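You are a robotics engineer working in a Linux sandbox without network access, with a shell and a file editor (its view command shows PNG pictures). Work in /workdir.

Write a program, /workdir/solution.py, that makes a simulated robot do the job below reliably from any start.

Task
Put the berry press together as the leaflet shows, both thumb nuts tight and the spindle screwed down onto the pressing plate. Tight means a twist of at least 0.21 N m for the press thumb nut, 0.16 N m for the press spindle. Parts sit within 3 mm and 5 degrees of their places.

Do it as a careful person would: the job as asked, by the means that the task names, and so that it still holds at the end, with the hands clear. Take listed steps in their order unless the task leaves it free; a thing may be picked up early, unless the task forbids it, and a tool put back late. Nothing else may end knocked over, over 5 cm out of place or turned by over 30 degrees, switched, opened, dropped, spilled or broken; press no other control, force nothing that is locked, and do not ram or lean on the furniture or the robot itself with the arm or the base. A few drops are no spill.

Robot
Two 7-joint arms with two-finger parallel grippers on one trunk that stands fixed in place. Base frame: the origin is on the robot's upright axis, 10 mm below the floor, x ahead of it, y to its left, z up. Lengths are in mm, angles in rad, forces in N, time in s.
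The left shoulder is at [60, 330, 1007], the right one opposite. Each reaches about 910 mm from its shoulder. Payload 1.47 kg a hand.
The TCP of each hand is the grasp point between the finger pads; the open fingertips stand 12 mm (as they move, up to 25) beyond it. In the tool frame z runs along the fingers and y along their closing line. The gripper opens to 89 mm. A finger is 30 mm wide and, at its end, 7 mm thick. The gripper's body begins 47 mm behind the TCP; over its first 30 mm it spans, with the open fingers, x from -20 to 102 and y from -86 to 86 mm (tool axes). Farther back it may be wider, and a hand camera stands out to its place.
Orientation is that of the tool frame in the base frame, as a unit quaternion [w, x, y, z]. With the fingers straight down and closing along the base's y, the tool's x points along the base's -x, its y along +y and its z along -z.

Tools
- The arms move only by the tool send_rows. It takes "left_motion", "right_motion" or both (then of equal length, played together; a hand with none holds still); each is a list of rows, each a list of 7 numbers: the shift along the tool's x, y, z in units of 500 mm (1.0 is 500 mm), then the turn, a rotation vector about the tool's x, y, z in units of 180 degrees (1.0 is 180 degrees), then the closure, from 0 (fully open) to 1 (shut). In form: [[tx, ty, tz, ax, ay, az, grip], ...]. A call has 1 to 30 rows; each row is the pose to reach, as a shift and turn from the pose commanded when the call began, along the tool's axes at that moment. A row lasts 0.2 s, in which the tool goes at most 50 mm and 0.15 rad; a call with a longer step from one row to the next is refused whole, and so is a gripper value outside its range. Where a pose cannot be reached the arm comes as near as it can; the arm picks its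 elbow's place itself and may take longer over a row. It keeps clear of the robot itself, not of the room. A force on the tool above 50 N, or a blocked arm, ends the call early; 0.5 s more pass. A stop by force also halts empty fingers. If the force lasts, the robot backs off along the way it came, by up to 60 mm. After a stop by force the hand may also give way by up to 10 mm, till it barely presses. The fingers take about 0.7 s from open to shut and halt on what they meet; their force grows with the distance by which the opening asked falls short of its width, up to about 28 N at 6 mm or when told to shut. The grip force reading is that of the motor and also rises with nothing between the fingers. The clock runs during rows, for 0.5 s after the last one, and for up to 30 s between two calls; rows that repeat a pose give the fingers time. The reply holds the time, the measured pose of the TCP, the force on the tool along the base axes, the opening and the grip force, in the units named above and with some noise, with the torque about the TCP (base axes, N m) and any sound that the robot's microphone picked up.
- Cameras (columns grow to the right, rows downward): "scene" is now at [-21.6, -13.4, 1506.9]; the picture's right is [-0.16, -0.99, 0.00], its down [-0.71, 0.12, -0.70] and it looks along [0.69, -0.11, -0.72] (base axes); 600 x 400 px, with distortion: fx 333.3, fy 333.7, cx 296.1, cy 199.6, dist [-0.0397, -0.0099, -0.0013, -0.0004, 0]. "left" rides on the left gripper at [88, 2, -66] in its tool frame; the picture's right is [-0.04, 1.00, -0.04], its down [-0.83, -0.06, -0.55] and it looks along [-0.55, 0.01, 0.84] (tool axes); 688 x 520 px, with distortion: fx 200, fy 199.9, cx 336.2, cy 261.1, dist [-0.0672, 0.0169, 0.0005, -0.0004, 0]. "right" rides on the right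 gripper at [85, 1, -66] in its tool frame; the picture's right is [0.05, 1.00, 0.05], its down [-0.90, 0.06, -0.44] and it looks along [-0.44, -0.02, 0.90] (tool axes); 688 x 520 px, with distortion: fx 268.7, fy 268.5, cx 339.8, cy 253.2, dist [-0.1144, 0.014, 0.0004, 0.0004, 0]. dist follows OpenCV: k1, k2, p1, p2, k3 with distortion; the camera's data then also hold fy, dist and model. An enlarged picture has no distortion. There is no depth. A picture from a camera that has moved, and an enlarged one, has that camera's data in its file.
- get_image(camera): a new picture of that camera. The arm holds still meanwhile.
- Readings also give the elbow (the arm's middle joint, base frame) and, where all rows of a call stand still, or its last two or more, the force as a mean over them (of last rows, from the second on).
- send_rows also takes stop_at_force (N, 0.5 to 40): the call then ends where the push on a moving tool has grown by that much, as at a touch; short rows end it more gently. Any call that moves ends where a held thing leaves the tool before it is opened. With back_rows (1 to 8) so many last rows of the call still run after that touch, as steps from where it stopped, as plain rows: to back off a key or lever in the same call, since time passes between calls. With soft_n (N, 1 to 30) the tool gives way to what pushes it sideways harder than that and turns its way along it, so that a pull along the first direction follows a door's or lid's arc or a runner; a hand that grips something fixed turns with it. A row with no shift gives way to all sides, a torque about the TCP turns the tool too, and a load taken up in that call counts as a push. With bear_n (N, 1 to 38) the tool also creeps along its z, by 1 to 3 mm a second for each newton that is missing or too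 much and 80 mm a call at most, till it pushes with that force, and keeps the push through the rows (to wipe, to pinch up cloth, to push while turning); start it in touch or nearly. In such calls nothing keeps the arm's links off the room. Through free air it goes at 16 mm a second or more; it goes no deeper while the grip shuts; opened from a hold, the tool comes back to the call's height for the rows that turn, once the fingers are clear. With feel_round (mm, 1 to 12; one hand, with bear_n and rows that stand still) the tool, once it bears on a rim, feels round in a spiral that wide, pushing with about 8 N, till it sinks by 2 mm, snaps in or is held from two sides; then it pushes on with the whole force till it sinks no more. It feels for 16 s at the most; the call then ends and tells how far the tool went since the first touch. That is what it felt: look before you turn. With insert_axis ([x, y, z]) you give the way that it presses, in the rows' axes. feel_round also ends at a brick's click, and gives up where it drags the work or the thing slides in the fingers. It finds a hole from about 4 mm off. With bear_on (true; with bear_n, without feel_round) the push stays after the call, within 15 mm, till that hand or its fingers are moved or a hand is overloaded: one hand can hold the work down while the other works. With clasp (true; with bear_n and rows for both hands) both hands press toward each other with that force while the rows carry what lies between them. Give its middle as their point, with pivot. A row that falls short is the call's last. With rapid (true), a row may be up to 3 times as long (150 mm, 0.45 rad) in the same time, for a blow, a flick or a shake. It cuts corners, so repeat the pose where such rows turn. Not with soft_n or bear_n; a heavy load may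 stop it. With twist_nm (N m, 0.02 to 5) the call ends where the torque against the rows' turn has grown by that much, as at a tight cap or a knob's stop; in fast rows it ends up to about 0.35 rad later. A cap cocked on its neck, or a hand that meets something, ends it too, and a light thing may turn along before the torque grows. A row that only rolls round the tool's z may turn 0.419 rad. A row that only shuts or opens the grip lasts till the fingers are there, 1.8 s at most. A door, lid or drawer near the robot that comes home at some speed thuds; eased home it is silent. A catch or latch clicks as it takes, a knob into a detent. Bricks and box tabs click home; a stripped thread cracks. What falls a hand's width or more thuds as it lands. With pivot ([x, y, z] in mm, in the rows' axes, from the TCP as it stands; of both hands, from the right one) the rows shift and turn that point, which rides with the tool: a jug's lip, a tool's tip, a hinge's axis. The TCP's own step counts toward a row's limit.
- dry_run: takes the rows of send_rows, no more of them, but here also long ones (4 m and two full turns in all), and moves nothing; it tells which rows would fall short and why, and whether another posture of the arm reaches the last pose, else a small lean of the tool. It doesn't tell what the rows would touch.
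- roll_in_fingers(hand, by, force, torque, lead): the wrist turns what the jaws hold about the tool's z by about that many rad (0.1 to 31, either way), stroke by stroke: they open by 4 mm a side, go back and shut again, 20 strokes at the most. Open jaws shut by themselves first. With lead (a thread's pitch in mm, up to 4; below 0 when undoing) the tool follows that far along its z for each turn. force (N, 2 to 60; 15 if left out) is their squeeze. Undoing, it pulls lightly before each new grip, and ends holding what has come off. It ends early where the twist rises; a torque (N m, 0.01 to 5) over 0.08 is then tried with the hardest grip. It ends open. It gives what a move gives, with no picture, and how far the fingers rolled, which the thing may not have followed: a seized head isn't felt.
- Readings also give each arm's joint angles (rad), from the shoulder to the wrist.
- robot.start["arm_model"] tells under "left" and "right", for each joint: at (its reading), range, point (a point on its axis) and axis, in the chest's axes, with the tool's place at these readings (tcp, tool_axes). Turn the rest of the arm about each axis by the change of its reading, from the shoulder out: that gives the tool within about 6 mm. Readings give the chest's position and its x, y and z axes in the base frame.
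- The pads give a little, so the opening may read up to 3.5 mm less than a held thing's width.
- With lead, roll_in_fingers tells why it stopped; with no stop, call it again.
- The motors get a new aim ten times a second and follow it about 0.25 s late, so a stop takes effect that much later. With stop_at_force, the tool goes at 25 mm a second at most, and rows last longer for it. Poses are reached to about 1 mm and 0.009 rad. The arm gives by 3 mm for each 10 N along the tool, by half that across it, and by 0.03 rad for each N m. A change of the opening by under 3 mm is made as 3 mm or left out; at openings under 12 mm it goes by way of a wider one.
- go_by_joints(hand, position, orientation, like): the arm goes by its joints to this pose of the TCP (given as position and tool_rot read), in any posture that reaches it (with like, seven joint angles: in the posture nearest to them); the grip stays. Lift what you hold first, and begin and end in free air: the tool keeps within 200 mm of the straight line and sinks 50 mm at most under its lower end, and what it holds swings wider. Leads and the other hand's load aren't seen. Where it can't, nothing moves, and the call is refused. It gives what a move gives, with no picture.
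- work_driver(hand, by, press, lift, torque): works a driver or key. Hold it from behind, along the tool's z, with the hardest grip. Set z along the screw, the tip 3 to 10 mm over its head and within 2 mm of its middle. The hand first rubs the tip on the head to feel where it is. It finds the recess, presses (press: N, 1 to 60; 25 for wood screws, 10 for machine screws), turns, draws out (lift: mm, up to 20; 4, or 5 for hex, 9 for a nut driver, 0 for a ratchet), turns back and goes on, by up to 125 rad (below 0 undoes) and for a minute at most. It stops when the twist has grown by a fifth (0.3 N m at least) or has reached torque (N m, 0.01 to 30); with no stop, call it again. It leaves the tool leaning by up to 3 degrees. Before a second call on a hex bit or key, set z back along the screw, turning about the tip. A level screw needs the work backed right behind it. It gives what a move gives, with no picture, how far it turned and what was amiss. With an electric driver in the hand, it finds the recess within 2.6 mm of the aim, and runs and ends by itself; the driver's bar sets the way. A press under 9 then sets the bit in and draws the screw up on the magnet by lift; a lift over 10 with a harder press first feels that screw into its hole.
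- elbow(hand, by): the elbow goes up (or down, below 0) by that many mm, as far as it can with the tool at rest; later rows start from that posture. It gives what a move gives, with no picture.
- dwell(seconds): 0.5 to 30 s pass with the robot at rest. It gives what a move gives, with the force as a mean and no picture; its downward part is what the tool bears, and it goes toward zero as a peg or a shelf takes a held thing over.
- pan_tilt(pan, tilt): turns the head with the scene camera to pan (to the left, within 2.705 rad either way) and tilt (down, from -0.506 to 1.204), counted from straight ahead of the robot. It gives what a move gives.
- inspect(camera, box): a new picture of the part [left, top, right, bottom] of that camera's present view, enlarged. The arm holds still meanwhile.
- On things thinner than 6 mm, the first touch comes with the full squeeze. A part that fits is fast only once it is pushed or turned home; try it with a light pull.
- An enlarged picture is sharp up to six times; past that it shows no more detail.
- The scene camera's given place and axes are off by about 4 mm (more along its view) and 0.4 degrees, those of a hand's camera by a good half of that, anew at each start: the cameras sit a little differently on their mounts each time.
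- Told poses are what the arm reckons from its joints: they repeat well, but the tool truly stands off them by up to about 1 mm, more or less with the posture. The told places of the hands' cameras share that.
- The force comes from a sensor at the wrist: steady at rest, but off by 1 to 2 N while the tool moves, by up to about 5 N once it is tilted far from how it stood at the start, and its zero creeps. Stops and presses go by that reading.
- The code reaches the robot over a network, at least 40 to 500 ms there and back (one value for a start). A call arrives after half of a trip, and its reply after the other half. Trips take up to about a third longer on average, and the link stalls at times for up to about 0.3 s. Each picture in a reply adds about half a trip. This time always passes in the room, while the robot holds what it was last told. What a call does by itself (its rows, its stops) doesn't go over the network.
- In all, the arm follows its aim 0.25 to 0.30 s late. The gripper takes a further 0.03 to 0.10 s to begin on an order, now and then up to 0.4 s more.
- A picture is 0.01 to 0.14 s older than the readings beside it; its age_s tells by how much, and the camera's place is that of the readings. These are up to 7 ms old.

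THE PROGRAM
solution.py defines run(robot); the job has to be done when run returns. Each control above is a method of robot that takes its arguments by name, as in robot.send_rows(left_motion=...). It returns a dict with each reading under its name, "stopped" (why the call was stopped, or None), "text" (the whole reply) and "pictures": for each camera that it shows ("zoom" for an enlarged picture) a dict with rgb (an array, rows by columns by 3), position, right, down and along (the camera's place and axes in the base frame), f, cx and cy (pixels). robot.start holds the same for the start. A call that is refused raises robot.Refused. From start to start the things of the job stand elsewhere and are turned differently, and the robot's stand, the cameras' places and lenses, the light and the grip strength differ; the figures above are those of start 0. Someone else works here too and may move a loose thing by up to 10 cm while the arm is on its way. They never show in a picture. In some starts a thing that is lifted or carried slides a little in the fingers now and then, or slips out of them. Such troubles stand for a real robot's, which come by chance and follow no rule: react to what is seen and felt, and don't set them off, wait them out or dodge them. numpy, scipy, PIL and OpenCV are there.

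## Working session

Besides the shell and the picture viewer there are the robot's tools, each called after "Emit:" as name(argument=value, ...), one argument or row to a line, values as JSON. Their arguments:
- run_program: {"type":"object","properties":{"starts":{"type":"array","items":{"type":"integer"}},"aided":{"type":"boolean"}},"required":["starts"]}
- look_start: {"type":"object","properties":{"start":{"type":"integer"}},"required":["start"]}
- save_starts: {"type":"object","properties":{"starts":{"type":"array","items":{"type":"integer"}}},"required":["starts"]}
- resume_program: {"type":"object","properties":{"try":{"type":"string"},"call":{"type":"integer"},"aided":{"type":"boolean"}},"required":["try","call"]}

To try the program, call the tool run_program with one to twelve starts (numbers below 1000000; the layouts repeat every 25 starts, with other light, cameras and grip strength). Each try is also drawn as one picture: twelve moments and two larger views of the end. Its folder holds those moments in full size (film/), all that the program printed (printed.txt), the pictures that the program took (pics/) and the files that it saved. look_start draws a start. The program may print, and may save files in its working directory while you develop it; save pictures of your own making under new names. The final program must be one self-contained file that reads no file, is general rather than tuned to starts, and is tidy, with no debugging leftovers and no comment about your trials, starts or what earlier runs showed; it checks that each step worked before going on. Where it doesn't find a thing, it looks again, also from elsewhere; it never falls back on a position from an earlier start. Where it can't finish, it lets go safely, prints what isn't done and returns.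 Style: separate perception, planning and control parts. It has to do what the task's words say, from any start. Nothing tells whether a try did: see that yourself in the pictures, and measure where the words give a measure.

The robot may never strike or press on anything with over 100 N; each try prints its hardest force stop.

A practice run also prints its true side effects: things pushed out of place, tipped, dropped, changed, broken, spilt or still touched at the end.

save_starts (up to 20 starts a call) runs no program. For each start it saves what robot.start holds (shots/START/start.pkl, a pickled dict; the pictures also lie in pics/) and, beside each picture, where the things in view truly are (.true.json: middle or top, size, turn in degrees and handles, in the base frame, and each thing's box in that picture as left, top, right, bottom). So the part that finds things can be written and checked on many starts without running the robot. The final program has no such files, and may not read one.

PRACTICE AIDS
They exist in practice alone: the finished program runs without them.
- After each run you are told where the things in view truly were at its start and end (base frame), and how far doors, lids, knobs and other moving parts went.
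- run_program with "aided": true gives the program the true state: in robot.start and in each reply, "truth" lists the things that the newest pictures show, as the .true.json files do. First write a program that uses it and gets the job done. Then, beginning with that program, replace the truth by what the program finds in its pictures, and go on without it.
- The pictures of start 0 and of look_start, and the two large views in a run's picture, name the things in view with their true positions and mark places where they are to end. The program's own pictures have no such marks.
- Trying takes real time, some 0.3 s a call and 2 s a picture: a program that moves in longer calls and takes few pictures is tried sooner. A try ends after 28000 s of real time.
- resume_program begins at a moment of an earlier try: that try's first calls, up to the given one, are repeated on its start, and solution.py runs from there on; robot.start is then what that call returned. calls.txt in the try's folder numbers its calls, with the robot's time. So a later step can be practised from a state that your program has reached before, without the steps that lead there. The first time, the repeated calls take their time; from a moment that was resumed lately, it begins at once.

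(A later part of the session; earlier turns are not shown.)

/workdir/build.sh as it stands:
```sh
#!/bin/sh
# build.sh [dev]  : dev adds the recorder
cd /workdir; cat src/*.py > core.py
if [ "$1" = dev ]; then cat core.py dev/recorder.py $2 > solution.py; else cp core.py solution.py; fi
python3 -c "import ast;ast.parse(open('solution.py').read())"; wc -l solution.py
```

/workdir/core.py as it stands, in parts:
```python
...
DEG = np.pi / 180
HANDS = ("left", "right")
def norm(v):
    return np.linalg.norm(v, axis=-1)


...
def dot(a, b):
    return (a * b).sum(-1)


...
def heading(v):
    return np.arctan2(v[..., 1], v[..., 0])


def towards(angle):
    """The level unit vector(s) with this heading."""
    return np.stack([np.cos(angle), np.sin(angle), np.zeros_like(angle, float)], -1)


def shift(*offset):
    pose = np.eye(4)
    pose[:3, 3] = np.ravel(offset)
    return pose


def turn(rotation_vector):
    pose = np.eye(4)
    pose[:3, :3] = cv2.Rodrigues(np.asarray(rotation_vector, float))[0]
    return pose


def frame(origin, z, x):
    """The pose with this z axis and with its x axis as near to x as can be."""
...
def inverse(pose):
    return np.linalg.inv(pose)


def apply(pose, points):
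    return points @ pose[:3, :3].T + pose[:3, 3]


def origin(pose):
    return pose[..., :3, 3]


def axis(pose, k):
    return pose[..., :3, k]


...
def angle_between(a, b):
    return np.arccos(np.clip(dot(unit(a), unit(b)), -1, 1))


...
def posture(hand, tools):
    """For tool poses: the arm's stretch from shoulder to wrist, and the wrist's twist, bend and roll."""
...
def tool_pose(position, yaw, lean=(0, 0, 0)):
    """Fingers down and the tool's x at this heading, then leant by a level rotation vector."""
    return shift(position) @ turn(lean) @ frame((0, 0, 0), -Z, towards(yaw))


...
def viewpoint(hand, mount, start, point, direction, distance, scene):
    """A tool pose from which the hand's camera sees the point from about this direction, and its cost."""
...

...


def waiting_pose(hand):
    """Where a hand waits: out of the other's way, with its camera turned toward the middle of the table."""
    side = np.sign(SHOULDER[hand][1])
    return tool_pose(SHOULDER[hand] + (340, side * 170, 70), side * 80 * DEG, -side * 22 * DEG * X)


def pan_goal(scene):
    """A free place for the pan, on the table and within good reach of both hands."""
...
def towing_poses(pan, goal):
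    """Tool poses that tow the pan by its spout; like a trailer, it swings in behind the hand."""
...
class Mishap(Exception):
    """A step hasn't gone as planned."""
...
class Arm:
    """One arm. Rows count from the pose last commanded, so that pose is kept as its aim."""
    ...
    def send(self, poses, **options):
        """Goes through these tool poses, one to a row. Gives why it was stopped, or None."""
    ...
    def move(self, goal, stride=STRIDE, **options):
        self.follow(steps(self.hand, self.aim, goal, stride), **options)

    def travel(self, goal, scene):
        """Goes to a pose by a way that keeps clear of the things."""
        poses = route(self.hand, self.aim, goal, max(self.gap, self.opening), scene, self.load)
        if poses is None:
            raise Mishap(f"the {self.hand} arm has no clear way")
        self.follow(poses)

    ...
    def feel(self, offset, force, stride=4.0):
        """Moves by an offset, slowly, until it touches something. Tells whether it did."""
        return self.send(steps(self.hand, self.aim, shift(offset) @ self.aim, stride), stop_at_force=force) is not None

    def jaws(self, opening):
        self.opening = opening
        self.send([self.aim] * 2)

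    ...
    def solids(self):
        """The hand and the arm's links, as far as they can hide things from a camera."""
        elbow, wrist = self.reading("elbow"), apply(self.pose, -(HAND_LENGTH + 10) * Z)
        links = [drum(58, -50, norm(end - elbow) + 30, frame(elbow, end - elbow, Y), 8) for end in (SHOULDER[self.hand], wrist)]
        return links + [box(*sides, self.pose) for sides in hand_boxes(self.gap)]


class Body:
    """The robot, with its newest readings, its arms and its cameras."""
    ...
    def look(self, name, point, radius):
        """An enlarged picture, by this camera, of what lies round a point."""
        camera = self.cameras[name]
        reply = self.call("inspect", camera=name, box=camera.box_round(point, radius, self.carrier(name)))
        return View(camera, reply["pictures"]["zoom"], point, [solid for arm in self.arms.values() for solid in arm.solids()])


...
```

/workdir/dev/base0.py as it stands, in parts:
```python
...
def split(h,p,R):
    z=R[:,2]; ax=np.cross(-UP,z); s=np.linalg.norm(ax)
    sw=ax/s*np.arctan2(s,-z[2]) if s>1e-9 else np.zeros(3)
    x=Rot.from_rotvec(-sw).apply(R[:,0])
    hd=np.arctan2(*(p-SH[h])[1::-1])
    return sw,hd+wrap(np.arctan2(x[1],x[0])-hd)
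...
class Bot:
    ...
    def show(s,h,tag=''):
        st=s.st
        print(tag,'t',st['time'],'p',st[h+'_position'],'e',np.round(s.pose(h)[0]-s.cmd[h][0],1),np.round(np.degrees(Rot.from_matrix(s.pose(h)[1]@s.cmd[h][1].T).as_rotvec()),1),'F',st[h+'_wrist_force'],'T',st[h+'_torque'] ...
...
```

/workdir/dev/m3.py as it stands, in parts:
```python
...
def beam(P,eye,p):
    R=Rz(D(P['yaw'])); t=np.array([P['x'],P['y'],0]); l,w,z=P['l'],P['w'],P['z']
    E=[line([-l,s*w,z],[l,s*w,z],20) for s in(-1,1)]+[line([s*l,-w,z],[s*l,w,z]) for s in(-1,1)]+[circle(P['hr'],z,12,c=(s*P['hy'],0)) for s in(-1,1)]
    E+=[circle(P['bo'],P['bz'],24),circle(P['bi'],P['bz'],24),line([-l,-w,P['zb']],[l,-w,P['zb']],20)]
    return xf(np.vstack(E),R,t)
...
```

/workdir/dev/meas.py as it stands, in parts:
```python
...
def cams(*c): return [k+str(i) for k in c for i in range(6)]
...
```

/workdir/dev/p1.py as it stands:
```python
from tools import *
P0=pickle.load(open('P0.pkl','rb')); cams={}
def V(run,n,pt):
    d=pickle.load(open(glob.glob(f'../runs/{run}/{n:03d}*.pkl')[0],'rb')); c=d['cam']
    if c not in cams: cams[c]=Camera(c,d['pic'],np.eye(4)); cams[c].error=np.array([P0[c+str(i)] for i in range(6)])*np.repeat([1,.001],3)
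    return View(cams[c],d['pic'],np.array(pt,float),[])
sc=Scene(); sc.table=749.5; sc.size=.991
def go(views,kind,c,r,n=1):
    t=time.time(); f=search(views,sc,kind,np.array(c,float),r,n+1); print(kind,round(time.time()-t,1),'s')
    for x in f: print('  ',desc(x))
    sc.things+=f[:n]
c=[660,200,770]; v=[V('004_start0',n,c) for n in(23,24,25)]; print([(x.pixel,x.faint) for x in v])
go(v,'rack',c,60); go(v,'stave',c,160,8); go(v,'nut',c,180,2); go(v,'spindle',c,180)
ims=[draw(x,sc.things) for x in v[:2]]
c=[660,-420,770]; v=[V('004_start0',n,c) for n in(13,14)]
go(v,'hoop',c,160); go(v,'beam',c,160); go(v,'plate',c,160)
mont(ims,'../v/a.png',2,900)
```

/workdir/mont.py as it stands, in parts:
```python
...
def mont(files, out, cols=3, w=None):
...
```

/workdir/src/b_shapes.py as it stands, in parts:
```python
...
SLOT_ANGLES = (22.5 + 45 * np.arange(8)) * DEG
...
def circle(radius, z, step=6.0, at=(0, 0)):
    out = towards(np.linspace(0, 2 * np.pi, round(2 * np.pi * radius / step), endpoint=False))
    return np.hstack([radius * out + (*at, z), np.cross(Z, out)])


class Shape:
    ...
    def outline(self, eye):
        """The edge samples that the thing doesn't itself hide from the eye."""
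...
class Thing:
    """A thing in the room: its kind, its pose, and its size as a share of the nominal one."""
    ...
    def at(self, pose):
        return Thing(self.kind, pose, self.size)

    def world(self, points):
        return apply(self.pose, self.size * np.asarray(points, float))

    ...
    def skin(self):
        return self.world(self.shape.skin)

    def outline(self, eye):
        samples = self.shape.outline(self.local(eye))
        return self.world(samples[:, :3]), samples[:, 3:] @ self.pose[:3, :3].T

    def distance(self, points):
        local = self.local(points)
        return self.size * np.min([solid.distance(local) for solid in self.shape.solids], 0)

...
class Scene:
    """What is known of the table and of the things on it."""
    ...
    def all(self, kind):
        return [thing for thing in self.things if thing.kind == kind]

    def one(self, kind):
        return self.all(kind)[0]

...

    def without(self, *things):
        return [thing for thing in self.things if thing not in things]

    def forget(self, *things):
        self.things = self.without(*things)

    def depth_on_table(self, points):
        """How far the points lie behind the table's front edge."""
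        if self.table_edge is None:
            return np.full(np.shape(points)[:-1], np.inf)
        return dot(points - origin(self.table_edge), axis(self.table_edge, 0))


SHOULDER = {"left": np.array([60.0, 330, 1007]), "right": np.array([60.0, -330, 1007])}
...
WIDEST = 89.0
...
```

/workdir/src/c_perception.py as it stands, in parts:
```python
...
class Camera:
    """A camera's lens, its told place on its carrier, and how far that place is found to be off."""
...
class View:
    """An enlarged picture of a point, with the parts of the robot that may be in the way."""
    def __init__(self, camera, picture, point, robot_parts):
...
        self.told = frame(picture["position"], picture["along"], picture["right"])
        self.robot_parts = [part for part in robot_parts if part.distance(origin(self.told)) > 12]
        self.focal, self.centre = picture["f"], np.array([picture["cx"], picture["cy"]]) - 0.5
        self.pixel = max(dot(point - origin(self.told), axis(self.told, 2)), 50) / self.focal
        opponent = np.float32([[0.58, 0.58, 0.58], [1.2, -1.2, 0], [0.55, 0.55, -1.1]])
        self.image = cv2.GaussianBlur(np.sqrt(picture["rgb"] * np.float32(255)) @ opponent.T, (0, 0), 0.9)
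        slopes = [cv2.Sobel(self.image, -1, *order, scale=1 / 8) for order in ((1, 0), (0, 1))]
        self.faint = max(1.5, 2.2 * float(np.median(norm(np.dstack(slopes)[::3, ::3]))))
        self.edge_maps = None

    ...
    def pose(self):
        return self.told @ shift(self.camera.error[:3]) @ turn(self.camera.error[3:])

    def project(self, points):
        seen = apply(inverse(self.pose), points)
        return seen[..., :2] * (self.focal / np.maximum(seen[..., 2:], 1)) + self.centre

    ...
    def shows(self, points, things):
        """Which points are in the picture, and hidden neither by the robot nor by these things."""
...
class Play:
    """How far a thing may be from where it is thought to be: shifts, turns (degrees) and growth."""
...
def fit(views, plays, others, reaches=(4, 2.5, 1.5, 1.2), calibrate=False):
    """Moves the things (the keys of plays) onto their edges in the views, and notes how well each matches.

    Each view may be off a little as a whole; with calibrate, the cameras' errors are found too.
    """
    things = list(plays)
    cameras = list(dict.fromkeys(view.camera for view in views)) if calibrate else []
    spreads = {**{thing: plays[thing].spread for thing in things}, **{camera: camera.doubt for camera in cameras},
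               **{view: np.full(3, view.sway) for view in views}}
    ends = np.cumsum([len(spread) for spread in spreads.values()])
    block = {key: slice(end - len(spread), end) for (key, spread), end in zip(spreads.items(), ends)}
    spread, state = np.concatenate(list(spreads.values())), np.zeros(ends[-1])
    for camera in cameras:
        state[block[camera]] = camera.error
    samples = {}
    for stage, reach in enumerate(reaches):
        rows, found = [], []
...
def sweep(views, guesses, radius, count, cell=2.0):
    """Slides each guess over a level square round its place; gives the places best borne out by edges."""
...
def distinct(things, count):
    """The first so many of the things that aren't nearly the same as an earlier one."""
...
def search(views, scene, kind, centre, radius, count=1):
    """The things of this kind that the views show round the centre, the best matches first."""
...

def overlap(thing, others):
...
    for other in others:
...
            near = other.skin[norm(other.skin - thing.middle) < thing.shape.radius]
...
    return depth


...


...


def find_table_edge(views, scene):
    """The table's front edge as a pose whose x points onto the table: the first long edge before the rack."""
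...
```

```bash
cd /workdir && cat > src/f_job.py <<'EOF'


# ======================================================================================
# The job
# ======================================================================================

SURE = {"pan": 0.5, "rack": 0.3, "leaflet": 0.3, "stave": 0.52, "hoop": 0.6, "plate": 0.5, "beam": 0.55, "nut": 0.5, "spindle": 0.4}


class Lookout:
    """Moves the cameras about, and keeps the scene up to date with what they show."""

    def __init__(self, body, scene):
        self.body, self.scene = body, scene

    def wait(self, *hands):
        for hand in hands:
            arm, goal = self.body.arms[hand], waiting_pose(hand)
            if norm(origin(arm.pose - goal)) > 10:
                arm.travel(goal, self.scene)
                arm.jaws(WIDEST)

    def turn_of(self, hand):
        """Gives this arm the table to itself."""
        self.wait(*(other for other in HANDS if other != hand))
        return self.body.arms[hand]

    def look_round(self, point, radius, hand=None, rolls=(0, 0, 0)):
        """Views of a point: by the head camera, and from three sides by a hand's."""
        hand = hand or min(HANDS, key=lambda hand: norm(point - SHOULDER[hand]))
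        arm, ahead, views = self.turn_of(hand), heading(point - SHOULDER[hand]), []
        for bearing, slant, roll in zip((-115, 180, 115), (0.5, 0.1, 0.5), rolls):
            like, direction = tool_pose(point, ahead + roll * DEG), Z + slant * towards(ahead + bearing * DEG)
            tool, _ = viewpoint(hand, self.body.cameras[hand].mount, like, point, direction, 250 + radius / 2, self.scene)
            if tool is not None:
                arm.travel(tool, self.scene)
                views.append(self.body.look(hand, point, radius))
        return views or [self.body.look("scene", point, radius)]

    def watch(self, hand, point, radius):
        """Views of a point from where the cameras now are; the working hand's own camera counts most."""
        views = [self.body.look(name, point, radius) for name in (hand, "scene", *(other for other in HANDS if other != hand))]
        views[0].sway, views[2].sway = 0.3, 1.5
        return views

    def find_pan(self):
        """Finds the pan, and from it the table's height and the size of the press."""
        scene, head = self.scene, self.body.cameras["scene"].mount
        gaze = origin(head) + axis(head, 2) * (scene.table - head[2, 3]) / head[2, 2]
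        for spot in (gaze + (60, y, 50) for y in (0, 300, -300)):
            glance = self.body.look("scene", spot, 230)
            for guess in glimpse_pan(glance, scene, spot):
                scene.things.append(guess)
                views = self.look_round(guess.middle, 135)
                scene.forget(guess)
                pan = size_up_pan(views, guess)
                if pan.match > SURE["pan"]:
                    fit(views + [glance], {pan: Play(4, (0.1, 0.1, 2), 0.01)}, [], (10, 6, 4, 2.5, 1.5, 1.2), calibrate=True)
                    scene.table, scene.size = pan.pose[2, 3], pan.size
                    scene.things.append(pan)
                    return
        raise Mishap("the pan was not found")

    def calibrate(self):
        """Finds how far the cameras are off their told places, from views of the pan by all of them."""
        pan = self.scene.one("pan")
        views = [view for hand in reversed(HANDS) for view in self.look_round(pan.middle, 125, hand, (70, 0, -70))]
        self.wait(*HANDS)
        views.append(self.body.look("scene", pan.middle, 125))
        fit(views, {pan: Play(5, (0.1, 0.1, 3), 0.01)}, self.scene.without(pan), (6, 4, 2.5, 1.5, 1.2, 1, 1), calibrate=True)
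        for thing in self.scene.without(pan):
            thing.pose, thing.size = shift(0, 0, pan.pose[2, 3] - self.scene.table) @ thing.pose, pan.size
        self.scene.table, self.scene.size = pan.pose[2, 3], pan.size

    def glimpse(self, kind, spots):
        """The likeliest thing of this kind in the head camera's views of these spots."""
        found = [thing for spot, view in spots for thing in search([view], self.scene, kind, spot, 250)]
        return max(found, key=lambda thing: thing.match, default=None)

    def find_surroundings(self):
        """Finds the rack, the table's edge and the leaflet; gives a spot for the hoop, the plate and the beam."""
        scene, centre = self.scene, origin(self.scene.one("pan").pose)
        self.wait(*HANDS)
        spots = [(spot, self.body.look("scene", spot, 230)) for spot in (centre + (-150, y, 20) for y in (320, -320))]
        rack = self.glimpse("rack", spots)
        behind = (rack.middle if rack else spots[0][0]) + (300, 0, 130)
        leaflet = self.glimpse("leaflet", [(behind, self.body.look("scene", behind, 280))])
        if leaflet and leaflet.match > SURE["leaflet"]:
            scene.things.append(leaflet)
        hints = [self.glimpse(kind, spots) for kind in ("hoop", "plate", "beam")]
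        self.find(("rack",), rack.middle if rack else spots[0][0])
        self.wait(*HANDS)
        scene.table_edge, _ = find_table_edge([self.body.look("scene", scene.one("rack").world((-70, -260, 0)), 150)], scene)
        return np.mean([hint.middle for hint in hints if hint and hint.match > 0.7 * SURE[hint.kind]] or [spots[1][0]], 0)

    def find(self, kinds, near):
        """Looks round a place, and then ever farther off, until all things of these kinds are found."""
        scene = self.scene
        for spot in search_spots(near, scene):
            if not any(map(scene.lacks, kinds)):
                return
            views = self.look_round(spot, 175)
            for kind in filter(scene.lacks, kinds):
                found = search(views, scene, kind, spot, 160, scene.lacks(kind))
                scene.things += [thing for thing in found if thing.match > SURE[kind]]
        if any(map(scene.lacks, kinds)):
            raise Mishap(f"not found: {', '.join(filter(scene.lacks, kinds))}")

    def find_pan_again(self):
        """Finds the pan near where it is thought to be."""
        pan = self.scene.one("pan")
        views = self.look_round(pan.middle, 150)
        guesses = [pan.at(pan.pose @ turn(angle * DEG * Z)) for angle in range(-30, 31, 3)]
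        others = self.scene.without(pan)
        found = sweep(views, guesses, 110, 5)
        for guess in found:
            fit(views, {guess: Play((4, 4, 0.5), (0, 0, 3))}, others)
        best = max(found, key=lambda thing: thing.match)
        if best.match < SURE["pan"]:
            raise Mishap("the pan was lost from view")
        pan.pose = best.pose


class Job:
    """The steps of the leaflet, each checked before the next."""

    def __init__(self, robot):
        self.body, self.scene = Body(robot), Scene()
        self.lookout = Lookout(self.body, self.scene)

    def survey(self):
        lookout = self.lookout
        lookout.wait(*HANDS)
        lookout.find_pan()
        lookout.find(("hoop", "plate", "beam"), lookout.find_surroundings())
        self.bring_pan_near()
        lookout.calibrate()
        rack = self.scene.one("rack")
        self.scene.forget(rack)
        lookout.find(("rack", "stave"), rack.world((80, 10, 0)))
        lookout.find(("spindle", "nut"), rack.world((100, 180, 0)))

    def bring_pan_near(self):
        """Tows the pan by its spout to where the hands can work on it from above."""
        pan, goal = self.scene.one("pan"), pan_goal(self.scene)
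        for _ in range(4):
            if dot(origin(pan.pose) - goal, axis(pan.pose, 0)) < 20:
                return
            poses = towing_poses(pan, goal)
            arm = self.lookout.turn_of(min(HANDS, key=lambda hand: posture(hand, poses[0])[0]))
            arm.opening = 50
            arm.travel(poses[0] @ shift(-60 * Z), self.scene)
            if not arm.feel(60 * axis(poses[0], 2), 8):
                arm.jaws(0)
                if abs(arm.gap - 23.5 * pan.size) < 4:
                    lifted = [shift(7 * Z) @ pose for pose in poses[:1] * 3 + poses]
                    arm.send(lifted + [shift(5 * Z + 2 * axis(poses[-1], 0)) @ poses[-1]])
                    moved = arm.pose @ inverse(poses[0]) @ pan.pose
                    pan.pose = frame((*origin(moved)[:2], self.scene.table), Z, axis(moved, 0))
                arm.jaws(50)
            arm.move(arm.aim @ shift(-60 * Z))
            self.lookout.find_pan_again()


def run(robot):
    job = Job(robot)
    job.survey()
EOF
python3 - <<'EOF'
p='/workdir/src/b_shapes.py'; s=open(p).read()
s=s.replace('''    def without(self, *things):''','''    def lacks(self, kind):
        """How many things of this kind are still to be found."""
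        return {"stave": len(SLOT_ANGLES), "nut": 2}.get(kind, 1) - len(self.all(kind))

    def without(self, *things):''')
open(p,'w').write(s)
p='/workdir/src/c_perception.py'; s=open(p).read()
s=s.replace('''        self.sway = 1.5 if name == "scene" else 0.5
''','')
s=s.replace('''        self.camera = camera
        self.told''','''        self.camera, self.sway = camera, 1.5 if camera.name == "scene" else 0.5
        self.told''')
s=s.replace("view.camera.sway","view.sway")
s=s.replace('''def overlap(thing, others):
    """How deep the thing and any of the others reach into each other."""
    depth = 0.0
    for other in others:
        if norm(thing.middle - other.middle) < thing.shape.radius + other.shape.radius:
            near = other.skin[norm(other.skin - thing.middle) < thing.shape.radius]
            inside = np.r_[other.distance(np.vstack([thing.skin, thing.middle])), thing.distance(near)]
            depth = max(depth, -inside.min())
    return depth
''','''def overlap(thing, others):
    """How deep the thing and any of the others reach into each other; negative if they are apart."""
    depth, cores = -10.0, thing.world([solid.corners.mean(0) for solid in thing.shape.solids])
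    for other in others:
        if norm(thing.middle - other.middle) < thing.shape.radius + other.shape.radius + 10:
            near = other.skin[norm(other.skin - thing.middle) < thing.shape.radius]
            depth = max(depth, -np.r_[other.distance(np.vstack([thing.skin, cores])), thing.distance(near)].min())
    return depth


def glimpse_pan(view, scene, centre):
    """The likeliest pans in one view, taking the table to be about as high as tables are."""
    guesses = [Thing("pan", shift(*centre[:2], scene.table) @ turn(angle * DEG * Z), size)
               for angle in range(-48, 49, 3) for size in np.arange(0.89, 1.06, 0.025)]
    found = sweep([view], guesses, 220, 8, 2.5)
    for guess in found:
        fit([view], {guess: Play((5, 5, 0), (0, 0, 4), 0.02)}, [])
    return distinct(sorted(found, key=lambda thing: -thing.match), 2)


def size_up_pan(views, rough):
    """The pan's height, size and place from several views, given roughly where it is."""
    guesses = [Thing("pan", shift(rise * Z) @ rough.pose @ turn(angle * DEG * Z), rough.size * growth)
               for rise in range(-30, 31, 3) for angle in (-2, 0, 2) for growth in (0.975, 1, 1.025)]
    found = sweep(views, guesses, 50, 4)
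    for guess in found:
        fit(views, {guess: Play(4, (0.1, 0.1, 3), 0.02)}, [], (4, 3, 2, 1.5, 1.2))
    return max(found, key=lambda thing: thing.match)
''')
open(p,'w').write(s)
p='/workdir/src/d_planning.py'; s=open(p).read()
s=s.replace('''def waiting_pose(hand):''','''def search_spots(near, scene):
    """Spots to look at for a thing: where it is likely to be, then all of the table within reach, nearest first."""
    grid = [np.array([x, y, scene.table + 20]) for x in (450, 620, 790) for y in range(-700, 701, 200)]
    grid = [spot for spot in grid if scene.depth_on_table(spot) > -30 and norm(spot - near) > 70]
    return [np.array([*near[:2], scene.table + 20])] + sorted(grid, key=lambda spot: norm(spot - near))


def waiting_pose(hand):''')
open(p,'w').write(s)
EOF
cat > dev/recorder.py <<'EOF'


# ---------------------------------------------------------------- dev recorder
import pickle, time, traceback, sys
np.set_printoptions(precision=1, suppress=True, linewidth=220)
NAMES = dict(pan='press pan', stave='basket stave', hoop='basket hoop', plate='pressing plate', beam='press beam', nut='press thumb nut', spindle='press spindle', rack='stave board')
class R: n = 0; body = None; scene = None; truth = []; t0 = time.time(); log = None
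def P(*a):
    print(f"[{R.n} {R.body.readings['time'] if R.body else 0:.0f}s]", *a, file=R.log, flush=True)
def desc(t):
    s = f"{t.kind} {t.middle} yaw {np.degrees(heading(axis(t.pose,0))):.1f} tilt {np.degrees(angle_between(axis(t.pose,2),Z)):.1f} s {t.size:.3f} m {t.match:.2f}"
    c = [x for x in R.truth if x['name'] == NAMES.get(t.kind)]
    if c:
        x = min(c, key=lambda x: norm(x['centre'] - t.middle)); s += f" | err {t.middle - x['centre']} true yaw {x['yaw']} tilt {x['tilt']}"
    return s
def where():
    return '>'.join(f.name for f in traceback.extract_stack() if f.name not in ('w', '_look', '_call', 'where', '<listcomp>'))[-70:]
_call0 = Body.call
def _call(self, control, **a):
    R.body = self
    r = _call0(self, control, **a); R.n += 1; R.last = r
    if r.get('truth'): R.truth = r['truth']['things'] if isinstance(r['truth'], dict) else r['truth']
    if control != 'inspect':
        h = a.get('hand') or ('left' if 'left_motion' in a else 'right')
        P('   ', control, h, len(a.get(h + '_motion', [])), {k: v for k, v in a.items() if 'motion' not in k and k != 'hand'} or '', r[h + '_position'], 'F', r[h + '_wrist_force'], 'gap', r[h + '_finger_gap'],
          'j567', r[h + '_joint angles'][4:], r.get('fingers rolled', ''), r['stopped'] or '', 'SHORT ' + r['text'][:300] if 'short' in r['text'] else '', [l for l in r['text'].split('\n') if 'sound' in l or 'heard' in l] or '')
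    return r
Body.call = _call
_look0 = Body.look
def _look(self, name, point, radius):
    v = _look0(self, name, point, radius); v.n = R.n
    pic = dict(R.last['pictures']['zoom']); pic['rgb'] = cv2.imencode('.png', pic['rgb'])[1]
    pickle.dump(dict(name=name, pic=pic, point=point, radius=radius, error=self.cameras[name].error, truth=R.truth, where=where(),
                     readings={k: x for k, x in self.readings.items() if k not in ('pictures', 'truth', 'arm_model')},
                     things=[(t.kind, t.pose, t.size) for t in R.scene.things], table=R.scene.table, size=R.scene.size, edge=R.scene.table_edge), open(f'v{R.n:04d}.pkl', 'wb'))
    P('   look', name, np.array(point), radius, where())
    return v
Body.look = _look
def logged(name, show):
    f = globals()[name]
    def w(*a, **k):
        R.depth = getattr(R, 'depth', 0) + 1; t = time.process_time()
        try: r = f(*a, **k)
        finally: R.depth -= 1
        if not R.depth: P(name, f'{time.process_time() - t:.1f}s', show(r, *a, **k))
        return r
    globals()[name] = w
many = lambda ts: ''.join('\n        ' + desc(t) for t in ts)
logged('search', lambda r, v, sc, kind, *a, **k: f'{kind} {[x.n for x in v]}' + many(r))
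logged('glimpse_pan', lambda r, *a: many(r))
logged('size_up_pan', lambda r, *a: many([r]))
logged('fit', lambda r, v, plays, *a, **k: f'{[x.n for x in v]}' + many(plays) + (''.join(f'\n        cam {c.name} {c.error[:3]} {c.error[3:]*1000}' for c in R.body.cameras.values()) if k.get('calibrate') else ''))
logged('find_table_edge', lambda r, *a: str(r))
logged('pan_goal', lambda r, *a: str(r))
logged('plan_move', lambda r, t, *a, **k: desc(t) + (f' -> {r.hand} tilt {r.grasp.tilt} cost {r.cost:.2f} goal {origin(r.goal)}' if r else ' NONE'))
_scene0 = Scene.__init__
def _scene(self): _scene0(self); R.scene = self
Scene.__init__ = _scene
_run0 = run
def run(robot):
    R.log = open('log.txt', 'w')
    try: _run0(robot)
    except Exception: P(traceback.format_exc()); print(traceback.format_exc()[-700:])
    pickle.dump(dict(things=[(t.kind, t.pose, t.size) for t in R.scene.things], table=R.scene.table, size=R.scene.size, edge=R.scene.table_edge, errors={n: c.error for n, c in R.body.cameras.items()}), open('end.pkl', 'wb'))
    print(f'real {time.time() - R.t0:.0f}s cpu {time.process_time():.0f}s')
EOF
cat > dev/tools.py <<'EOF'
import sys,pickle,glob,time,json; sys.path.insert(0,'/workdir')
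import core
from core import *
from mont import mont
np.set_printoptions(precision=1,suppress=True,linewidth=200)
NAMES = dict(pan='press pan', stave='basket stave', hoop='basket hoop', plate='pressing plate', beam='press beam', nut='press thumb nut', spindle='press spindle', rack='stave board')
def rgb(v):
    o=np.float32([[0.58, 0.58, 0.58], [1.2, -1.2, 0], [0.55, 0.55, -1.1]])
    return v.rgb if hasattr(v,'rgb') else np.clip((v.image@np.linalg.inv(o).T)**2/255,0,255).astype(np.uint8)
def draw(v,things,others=(),k=1.5):
    im=cv2.resize(rgb(v)[...,::-1],None,fx=k,fy=k,interpolation=cv2.INTER_CUBIC)
    for t in things:
        p,_=t.outline(origin(v.pose)); p=p[v.shows(p,[o for o in list(things)+list(others) if o is not t])]
        for u in v.project(p): cv2.circle(im,tuple(int(round(x)) for x in ((u+.5)*k-.5)*16),20,(0,255,0),-1,cv2.LINE_AA,4)
    return im
def crop(v,things,others=(),k=3,r=None):
    t=things[0]; im=draw(v,things,others,k); u=(v.project(t.middle)+.5)*k; h=int(k*(r or 1.3*t.shape.radius)*v.focal/apply(inverse(v.pose),t.middle)[2])
    return cv2.getRectSubPix(im,(2*h,2*h),tuple(map(float,u)))
def desc(t,truth=()):
    s = f"{t.kind} {t.middle} yaw {np.degrees(heading(axis(t.pose,0))):.1f} tilt {np.degrees(angle_between(axis(t.pose,2),Z)):.1f} s {t.size:.3f} m {t.match:.2f}"
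    c = [x for x in truth if x['name'] == NAMES.get(t.kind)]
    if c:
        x = min(c, key=lambda x: norm(x['centre'] - t.middle)); s += f" | err {t.middle - x['centre']} true yaw {x['yaw']} tilt {x['tilt']}"
    return s
class Run:
    def __init__(s,name):
        s.dir=glob.glob(f'/workdir/runs/{name}')[0]; s.cams={}
        s.ns=sorted(int(f[-8:-4]) for f in glob.glob(s.dir+'/v????.pkl'))
    def rec(s,n): return pickle.load(open(f'{s.dir}/v{n:04d}.pkl' if n!='end' else s.dir+'/end.pkl','rb'))
    def view(s,n):
        d=s.rec(n); d['pic']['rgb']=cv2.imdecode(d['pic']['rgb'],1); c=d['name']
        if c not in s.cams: s.cams[c]=Camera(c,d['pic'],np.eye(4))
        s.cams[c].error=d['error'].copy()
        class B: readings=d['readings']
        v=View(s.cams[c],d['pic'],d['point'],[x for h in HANDS for x in Arm(B,h).solids()]); v.rgb=d['pic']['rgb']; v.n=n; v.truth=d['truth']; v.point=d['point']; v.tools={h:Arm(B,h).pose for h in HANDS}; v.where=d['where']
        return v
    def scene(s,n):
        d=s.rec(n); sc=Scene(); sc.things=[Thing(*t) for t in d['things']]; sc.table,sc.size,sc.table_edge=d['table'],d['size'],d['edge']; return sc
EOF
./build.sh dev && cd dev && python3 p1.py
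```

```text
1374 solution.py
[(np.float64(0.6150451218946326), 4.2348829269409185), (np.float64(0.6071884669867171), 5.153271245956422), (np.float64(0.5433007017980358), 4.899137210845947)]
rack 0.9 s
   rack [688.6 171.3 772.7] yaw -1.3 tilt 0.2 s 0.991 m 0.54
stave 1.0 s
   stave [635.6 186.7 812.1] yaw -91.2 tilt 1.2 s 0.991 m 0.72
   stave [678.5 185.  810.3] yaw -92.0 tilt 0.8 s 0.991 m 0.71
   stave [590.8 187.9 811.5] yaw -91.6 tilt 0.7 s 0.991 m 0.69
   stave [587.3 103.4 810.5] yaw -91.6 tilt 0.8 s 0.991 m 0.69
   stave [631.7 102.2 810.3] yaw -90.6 tilt 1.0 s 0.991 m 0.66
   stave [722.4 184.2 810. ] yaw -91.5 tilt 2.6 s 0.991 m 0.65
   stave [721.  100.8 809.8] yaw -90.3 tilt 2.2 s 0.991 m 0.65
   stave [678.2 141.2 810.7] yaw -93.0 tilt 0.3 s 0.991 m 0.43
   stave [661.3 142.4 809.9] yaw 75.9 tilt 2.8 s 0.991 m 0.39
nut 1.2 s
   nut [597.9 336.5 756.4] yaw 0.0 tilt 0.3 s 0.991 m 0.73
   nut [591.3 276.  767.7] yaw 0.0 tilt 1.0 s 0.991 m 0.70
spindle 6.0 s
hoop 0.4 s
   hoop [ 714.6 -502.8  772.6] yaw -0.0 tilt 0.2 s 0.991 m 0.92
beam 1.7 s
   beam [ 598.6 -408.9  785.8] yaw -19.3 tilt 0.3 s 0.991 m 0.92
   beam [ 593.  -407.4  758.1] yaw -19.0 tilt 4.2 s 0.991 m 0.52
plate 0.6 s
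   plate [ 758.7 -319.6  811.2] yaw -0.0 tilt 0.5 s 0.991 m 0.74
   plate [ 711.9 -504.4  813.3] yaw -0.0 tilt 1.9 s 0.991 m 0.36
```

```bash
cd /workdir/dev && cat > p2.py <<'EOF'
exec(open('p1.py').read().split("c=[660,200")[0])
c=[660,200,770]; v=[V('004_start0',n,c) for n in(23,24,25)]
go(v,'rack',c,60); go(v,'stave',c,160,8)
for f in glob.glob('../shots/0/pics/*scene*.true.json'): print([t for t in json.load(open(f))['things'] if 'spindle' in t['name']])
sw=core.sweep
def sweep2(*a):
    r=sw(*a)
    for g in r: print('cand',desc(g),overlap(g,sc.things))
    return r
core.sweep=sweep2
go(v,'spindle',c,180)
go(v,'spindle',[670,330,770],30)
mont([draw(x,sc.things) for x in v],'../v/a.png',2,900)
EOF
python3 p2.py
```

```text
rack 1.0 s
   rack [688.6 171.3 772.7] yaw -1.3 tilt 0.2 s 0.991 m 0.54
stave 1.0 s
   stave [635.6 186.7 812.1] yaw -91.2 tilt 1.2 s 0.991 m 0.72
   stave [678.5 185.  810.3] yaw -92.0 tilt 0.8 s 0.991 m 0.71
   stave [590.8 187.9 811.5] yaw -91.6 tilt 0.7 s 0.991 m 0.69
   stave [587.3 103.4 810.5] yaw -91.6 tilt 0.8 s 0.991 m 0.69
   stave [631.7 102.2 810.3] yaw -90.6 tilt 1.0 s 0.991 m 0.66
   stave [722.4 184.2 810. ] yaw -91.5 tilt 2.6 s 0.991 m 0.65
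   stave [721.  100.8 809.8] yaw -90.3 tilt 2.2 s 0.991 m 0.65
   stave [678.2 141.2 810.7] yaw -93.0 tilt 0.3 s 0.991 m 0.43
   stave [661.3 142.4 809.9] yaw 75.9 tilt 2.8 s 0.991 m 0.39
[{'name': 'press spindle', 'centre': [656.0, 309.0, 772.0], 'size': [48.0, 48.0, 94.0], 'yaw': 106.0, 'tilt': 66, 'foot_top_z': [732.0, 813.0], 'box': [132, 210, 164, 236]}]
cand spindle [668.  162.  768.3] yaw -14.6 tilt 86.0 s 0.991 m 0.00 6.93568626296428
cand spindle [714.  162.  768.3] yaw -14.6 tilt 86.0 s 0.991 m 0.00 6.707949875223887
cand spindle [644.  112.  768.3] yaw -99.6 tilt 86.0 s 0.991 m 0.00 6.816651145653968
cand spindle [596.  100.  768.3] yaw -14.6 tilt 86.0 s 0.991 m 0.00 6.393134146068225
cand spindle [644.  124.  768.3] yaw -104.6 tilt 86.0 s 0.991 m 0.00 6.677357408848289
cand spindle [686.  160.  768.3] yaw -14.6 tilt 86.0 s 0.991 m 0.00 6.794428423954684
cand spindle [644.  108.  776.3] yaw -127.1 tilt 76.0 s 0.991 m 0.00 4.8781599931272455
cand spindle [714.   94.  764.4] yaw -47.1 tilt 76.0 s 0.991 m 0.00 6.798297517981597
cand spindle [700.  162.  768.3] yaw -19.6 tilt 86.0 s 0.991 m 0.00 6.794012992053571
cand spindle [642.  118.  764.4] yaw -127.1 tilt 76.0 s 0.991 m 0.00 5.637085972576164
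cand spindle [642.  106.  764.4] yaw -127.1 tilt 76.0 s 0.991 m 0.00 5.742520950829353
cand spindle [644.  120.  776.3] yaw -127.1 tilt 76.0 s 0.991 m 0.00 4.747003126015004
cand spindle [680.  124.  764.4] yaw 47.9 tilt 76.0 s 0.991 m 0.00 6.907224316457765
cand spindle [664.  114.  764.4] yaw 52.9 tilt 76.0 s 0.991 m 0.00 5.689099210097333
cand spindle [662.  122.  768.3] yaw 75.4 tilt 86.0 s 0.991 m 0.00 5.750199973228932
cand spindle [654.  100.  776.3] yaw -37.1 tilt 76.0 s 0.991 m 0.00 1.1604036223655274
spindle 6.1 s
cand spindle [656.  308.  772.3] yaw -41.1 tilt 66.5 s 0.991 m 0.00 -2.1160073734546465
cand spindle [650.  306.  772.3] yaw -26.1 tilt 66.5 s 0.991 m 0.00 -2.1791447512380144
cand spindle [656.  314.  764.4] yaw -27.1 tilt 76.0 s 0.991 m 0.00 6.43410125102257
cand spindle [650.  314.  776.3] yaw -22.1 tilt 76.0 s 0.991 m 0.00 -0.44570677005797
cand spindle [692.  300.  768.3] yaw -104.6 tilt 86.0 s 0.991 m 0.00 6.479301955645608
cand spindle [658.  310.  768.3] yaw 10.4 tilt 86.0 s 0.991 m 0.00 6.621611943104631
cand spindle [686.  300.  768.3] yaw -104.6 tilt 86.0 s 0.991 m 0.00 6.633970541338635
cand spindle [650.  322.  768.3] yaw 5.4 tilt 86.0 s 0.991 m 0.00 6.814536850292778
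cand spindle [642.  306.  772.3] yaw -21.1 tilt 66.5 s 0.991 m 0.00 -2.184040454568255
cand spindle [654.  320.  764.4] yaw -32.1 tilt 76.0 s 0.991 m 0.00 5.959256613197239
cand spindle [648.  330.  764.4] yaw -27.1 tilt 76.0 s 0.991 m 0.00 6.304870402208701
cand spindle [646.  300.  772.3] yaw -16.1 tilt 66.5 s 0.991 m 0.00 -2.1747022958719544
cand spindle [642.  322.  776.3] yaw -22.1 tilt 76.0 s 0.991 m 0.00 -0.4670245562697762
cand spindle [682.  306.  768.3] yaw -114.6 tilt 86.0 s 0.991 m 0.00 1.8192827249444388
cand spindle [646.  314.  764.4] yaw -12.1 tilt 76.0 s 0.991 m 0.00 6.5002140437463725
cand spindle [644.  310.  776.3] yaw -12.1 tilt 76.0 s 0.991 m 0.00 -0.44382319030110856
spindle 1.3 s
   spindle [655.6 307.4 774.1] yaw -20.5 tilt 64.6 s 0.991 m 0.53
```

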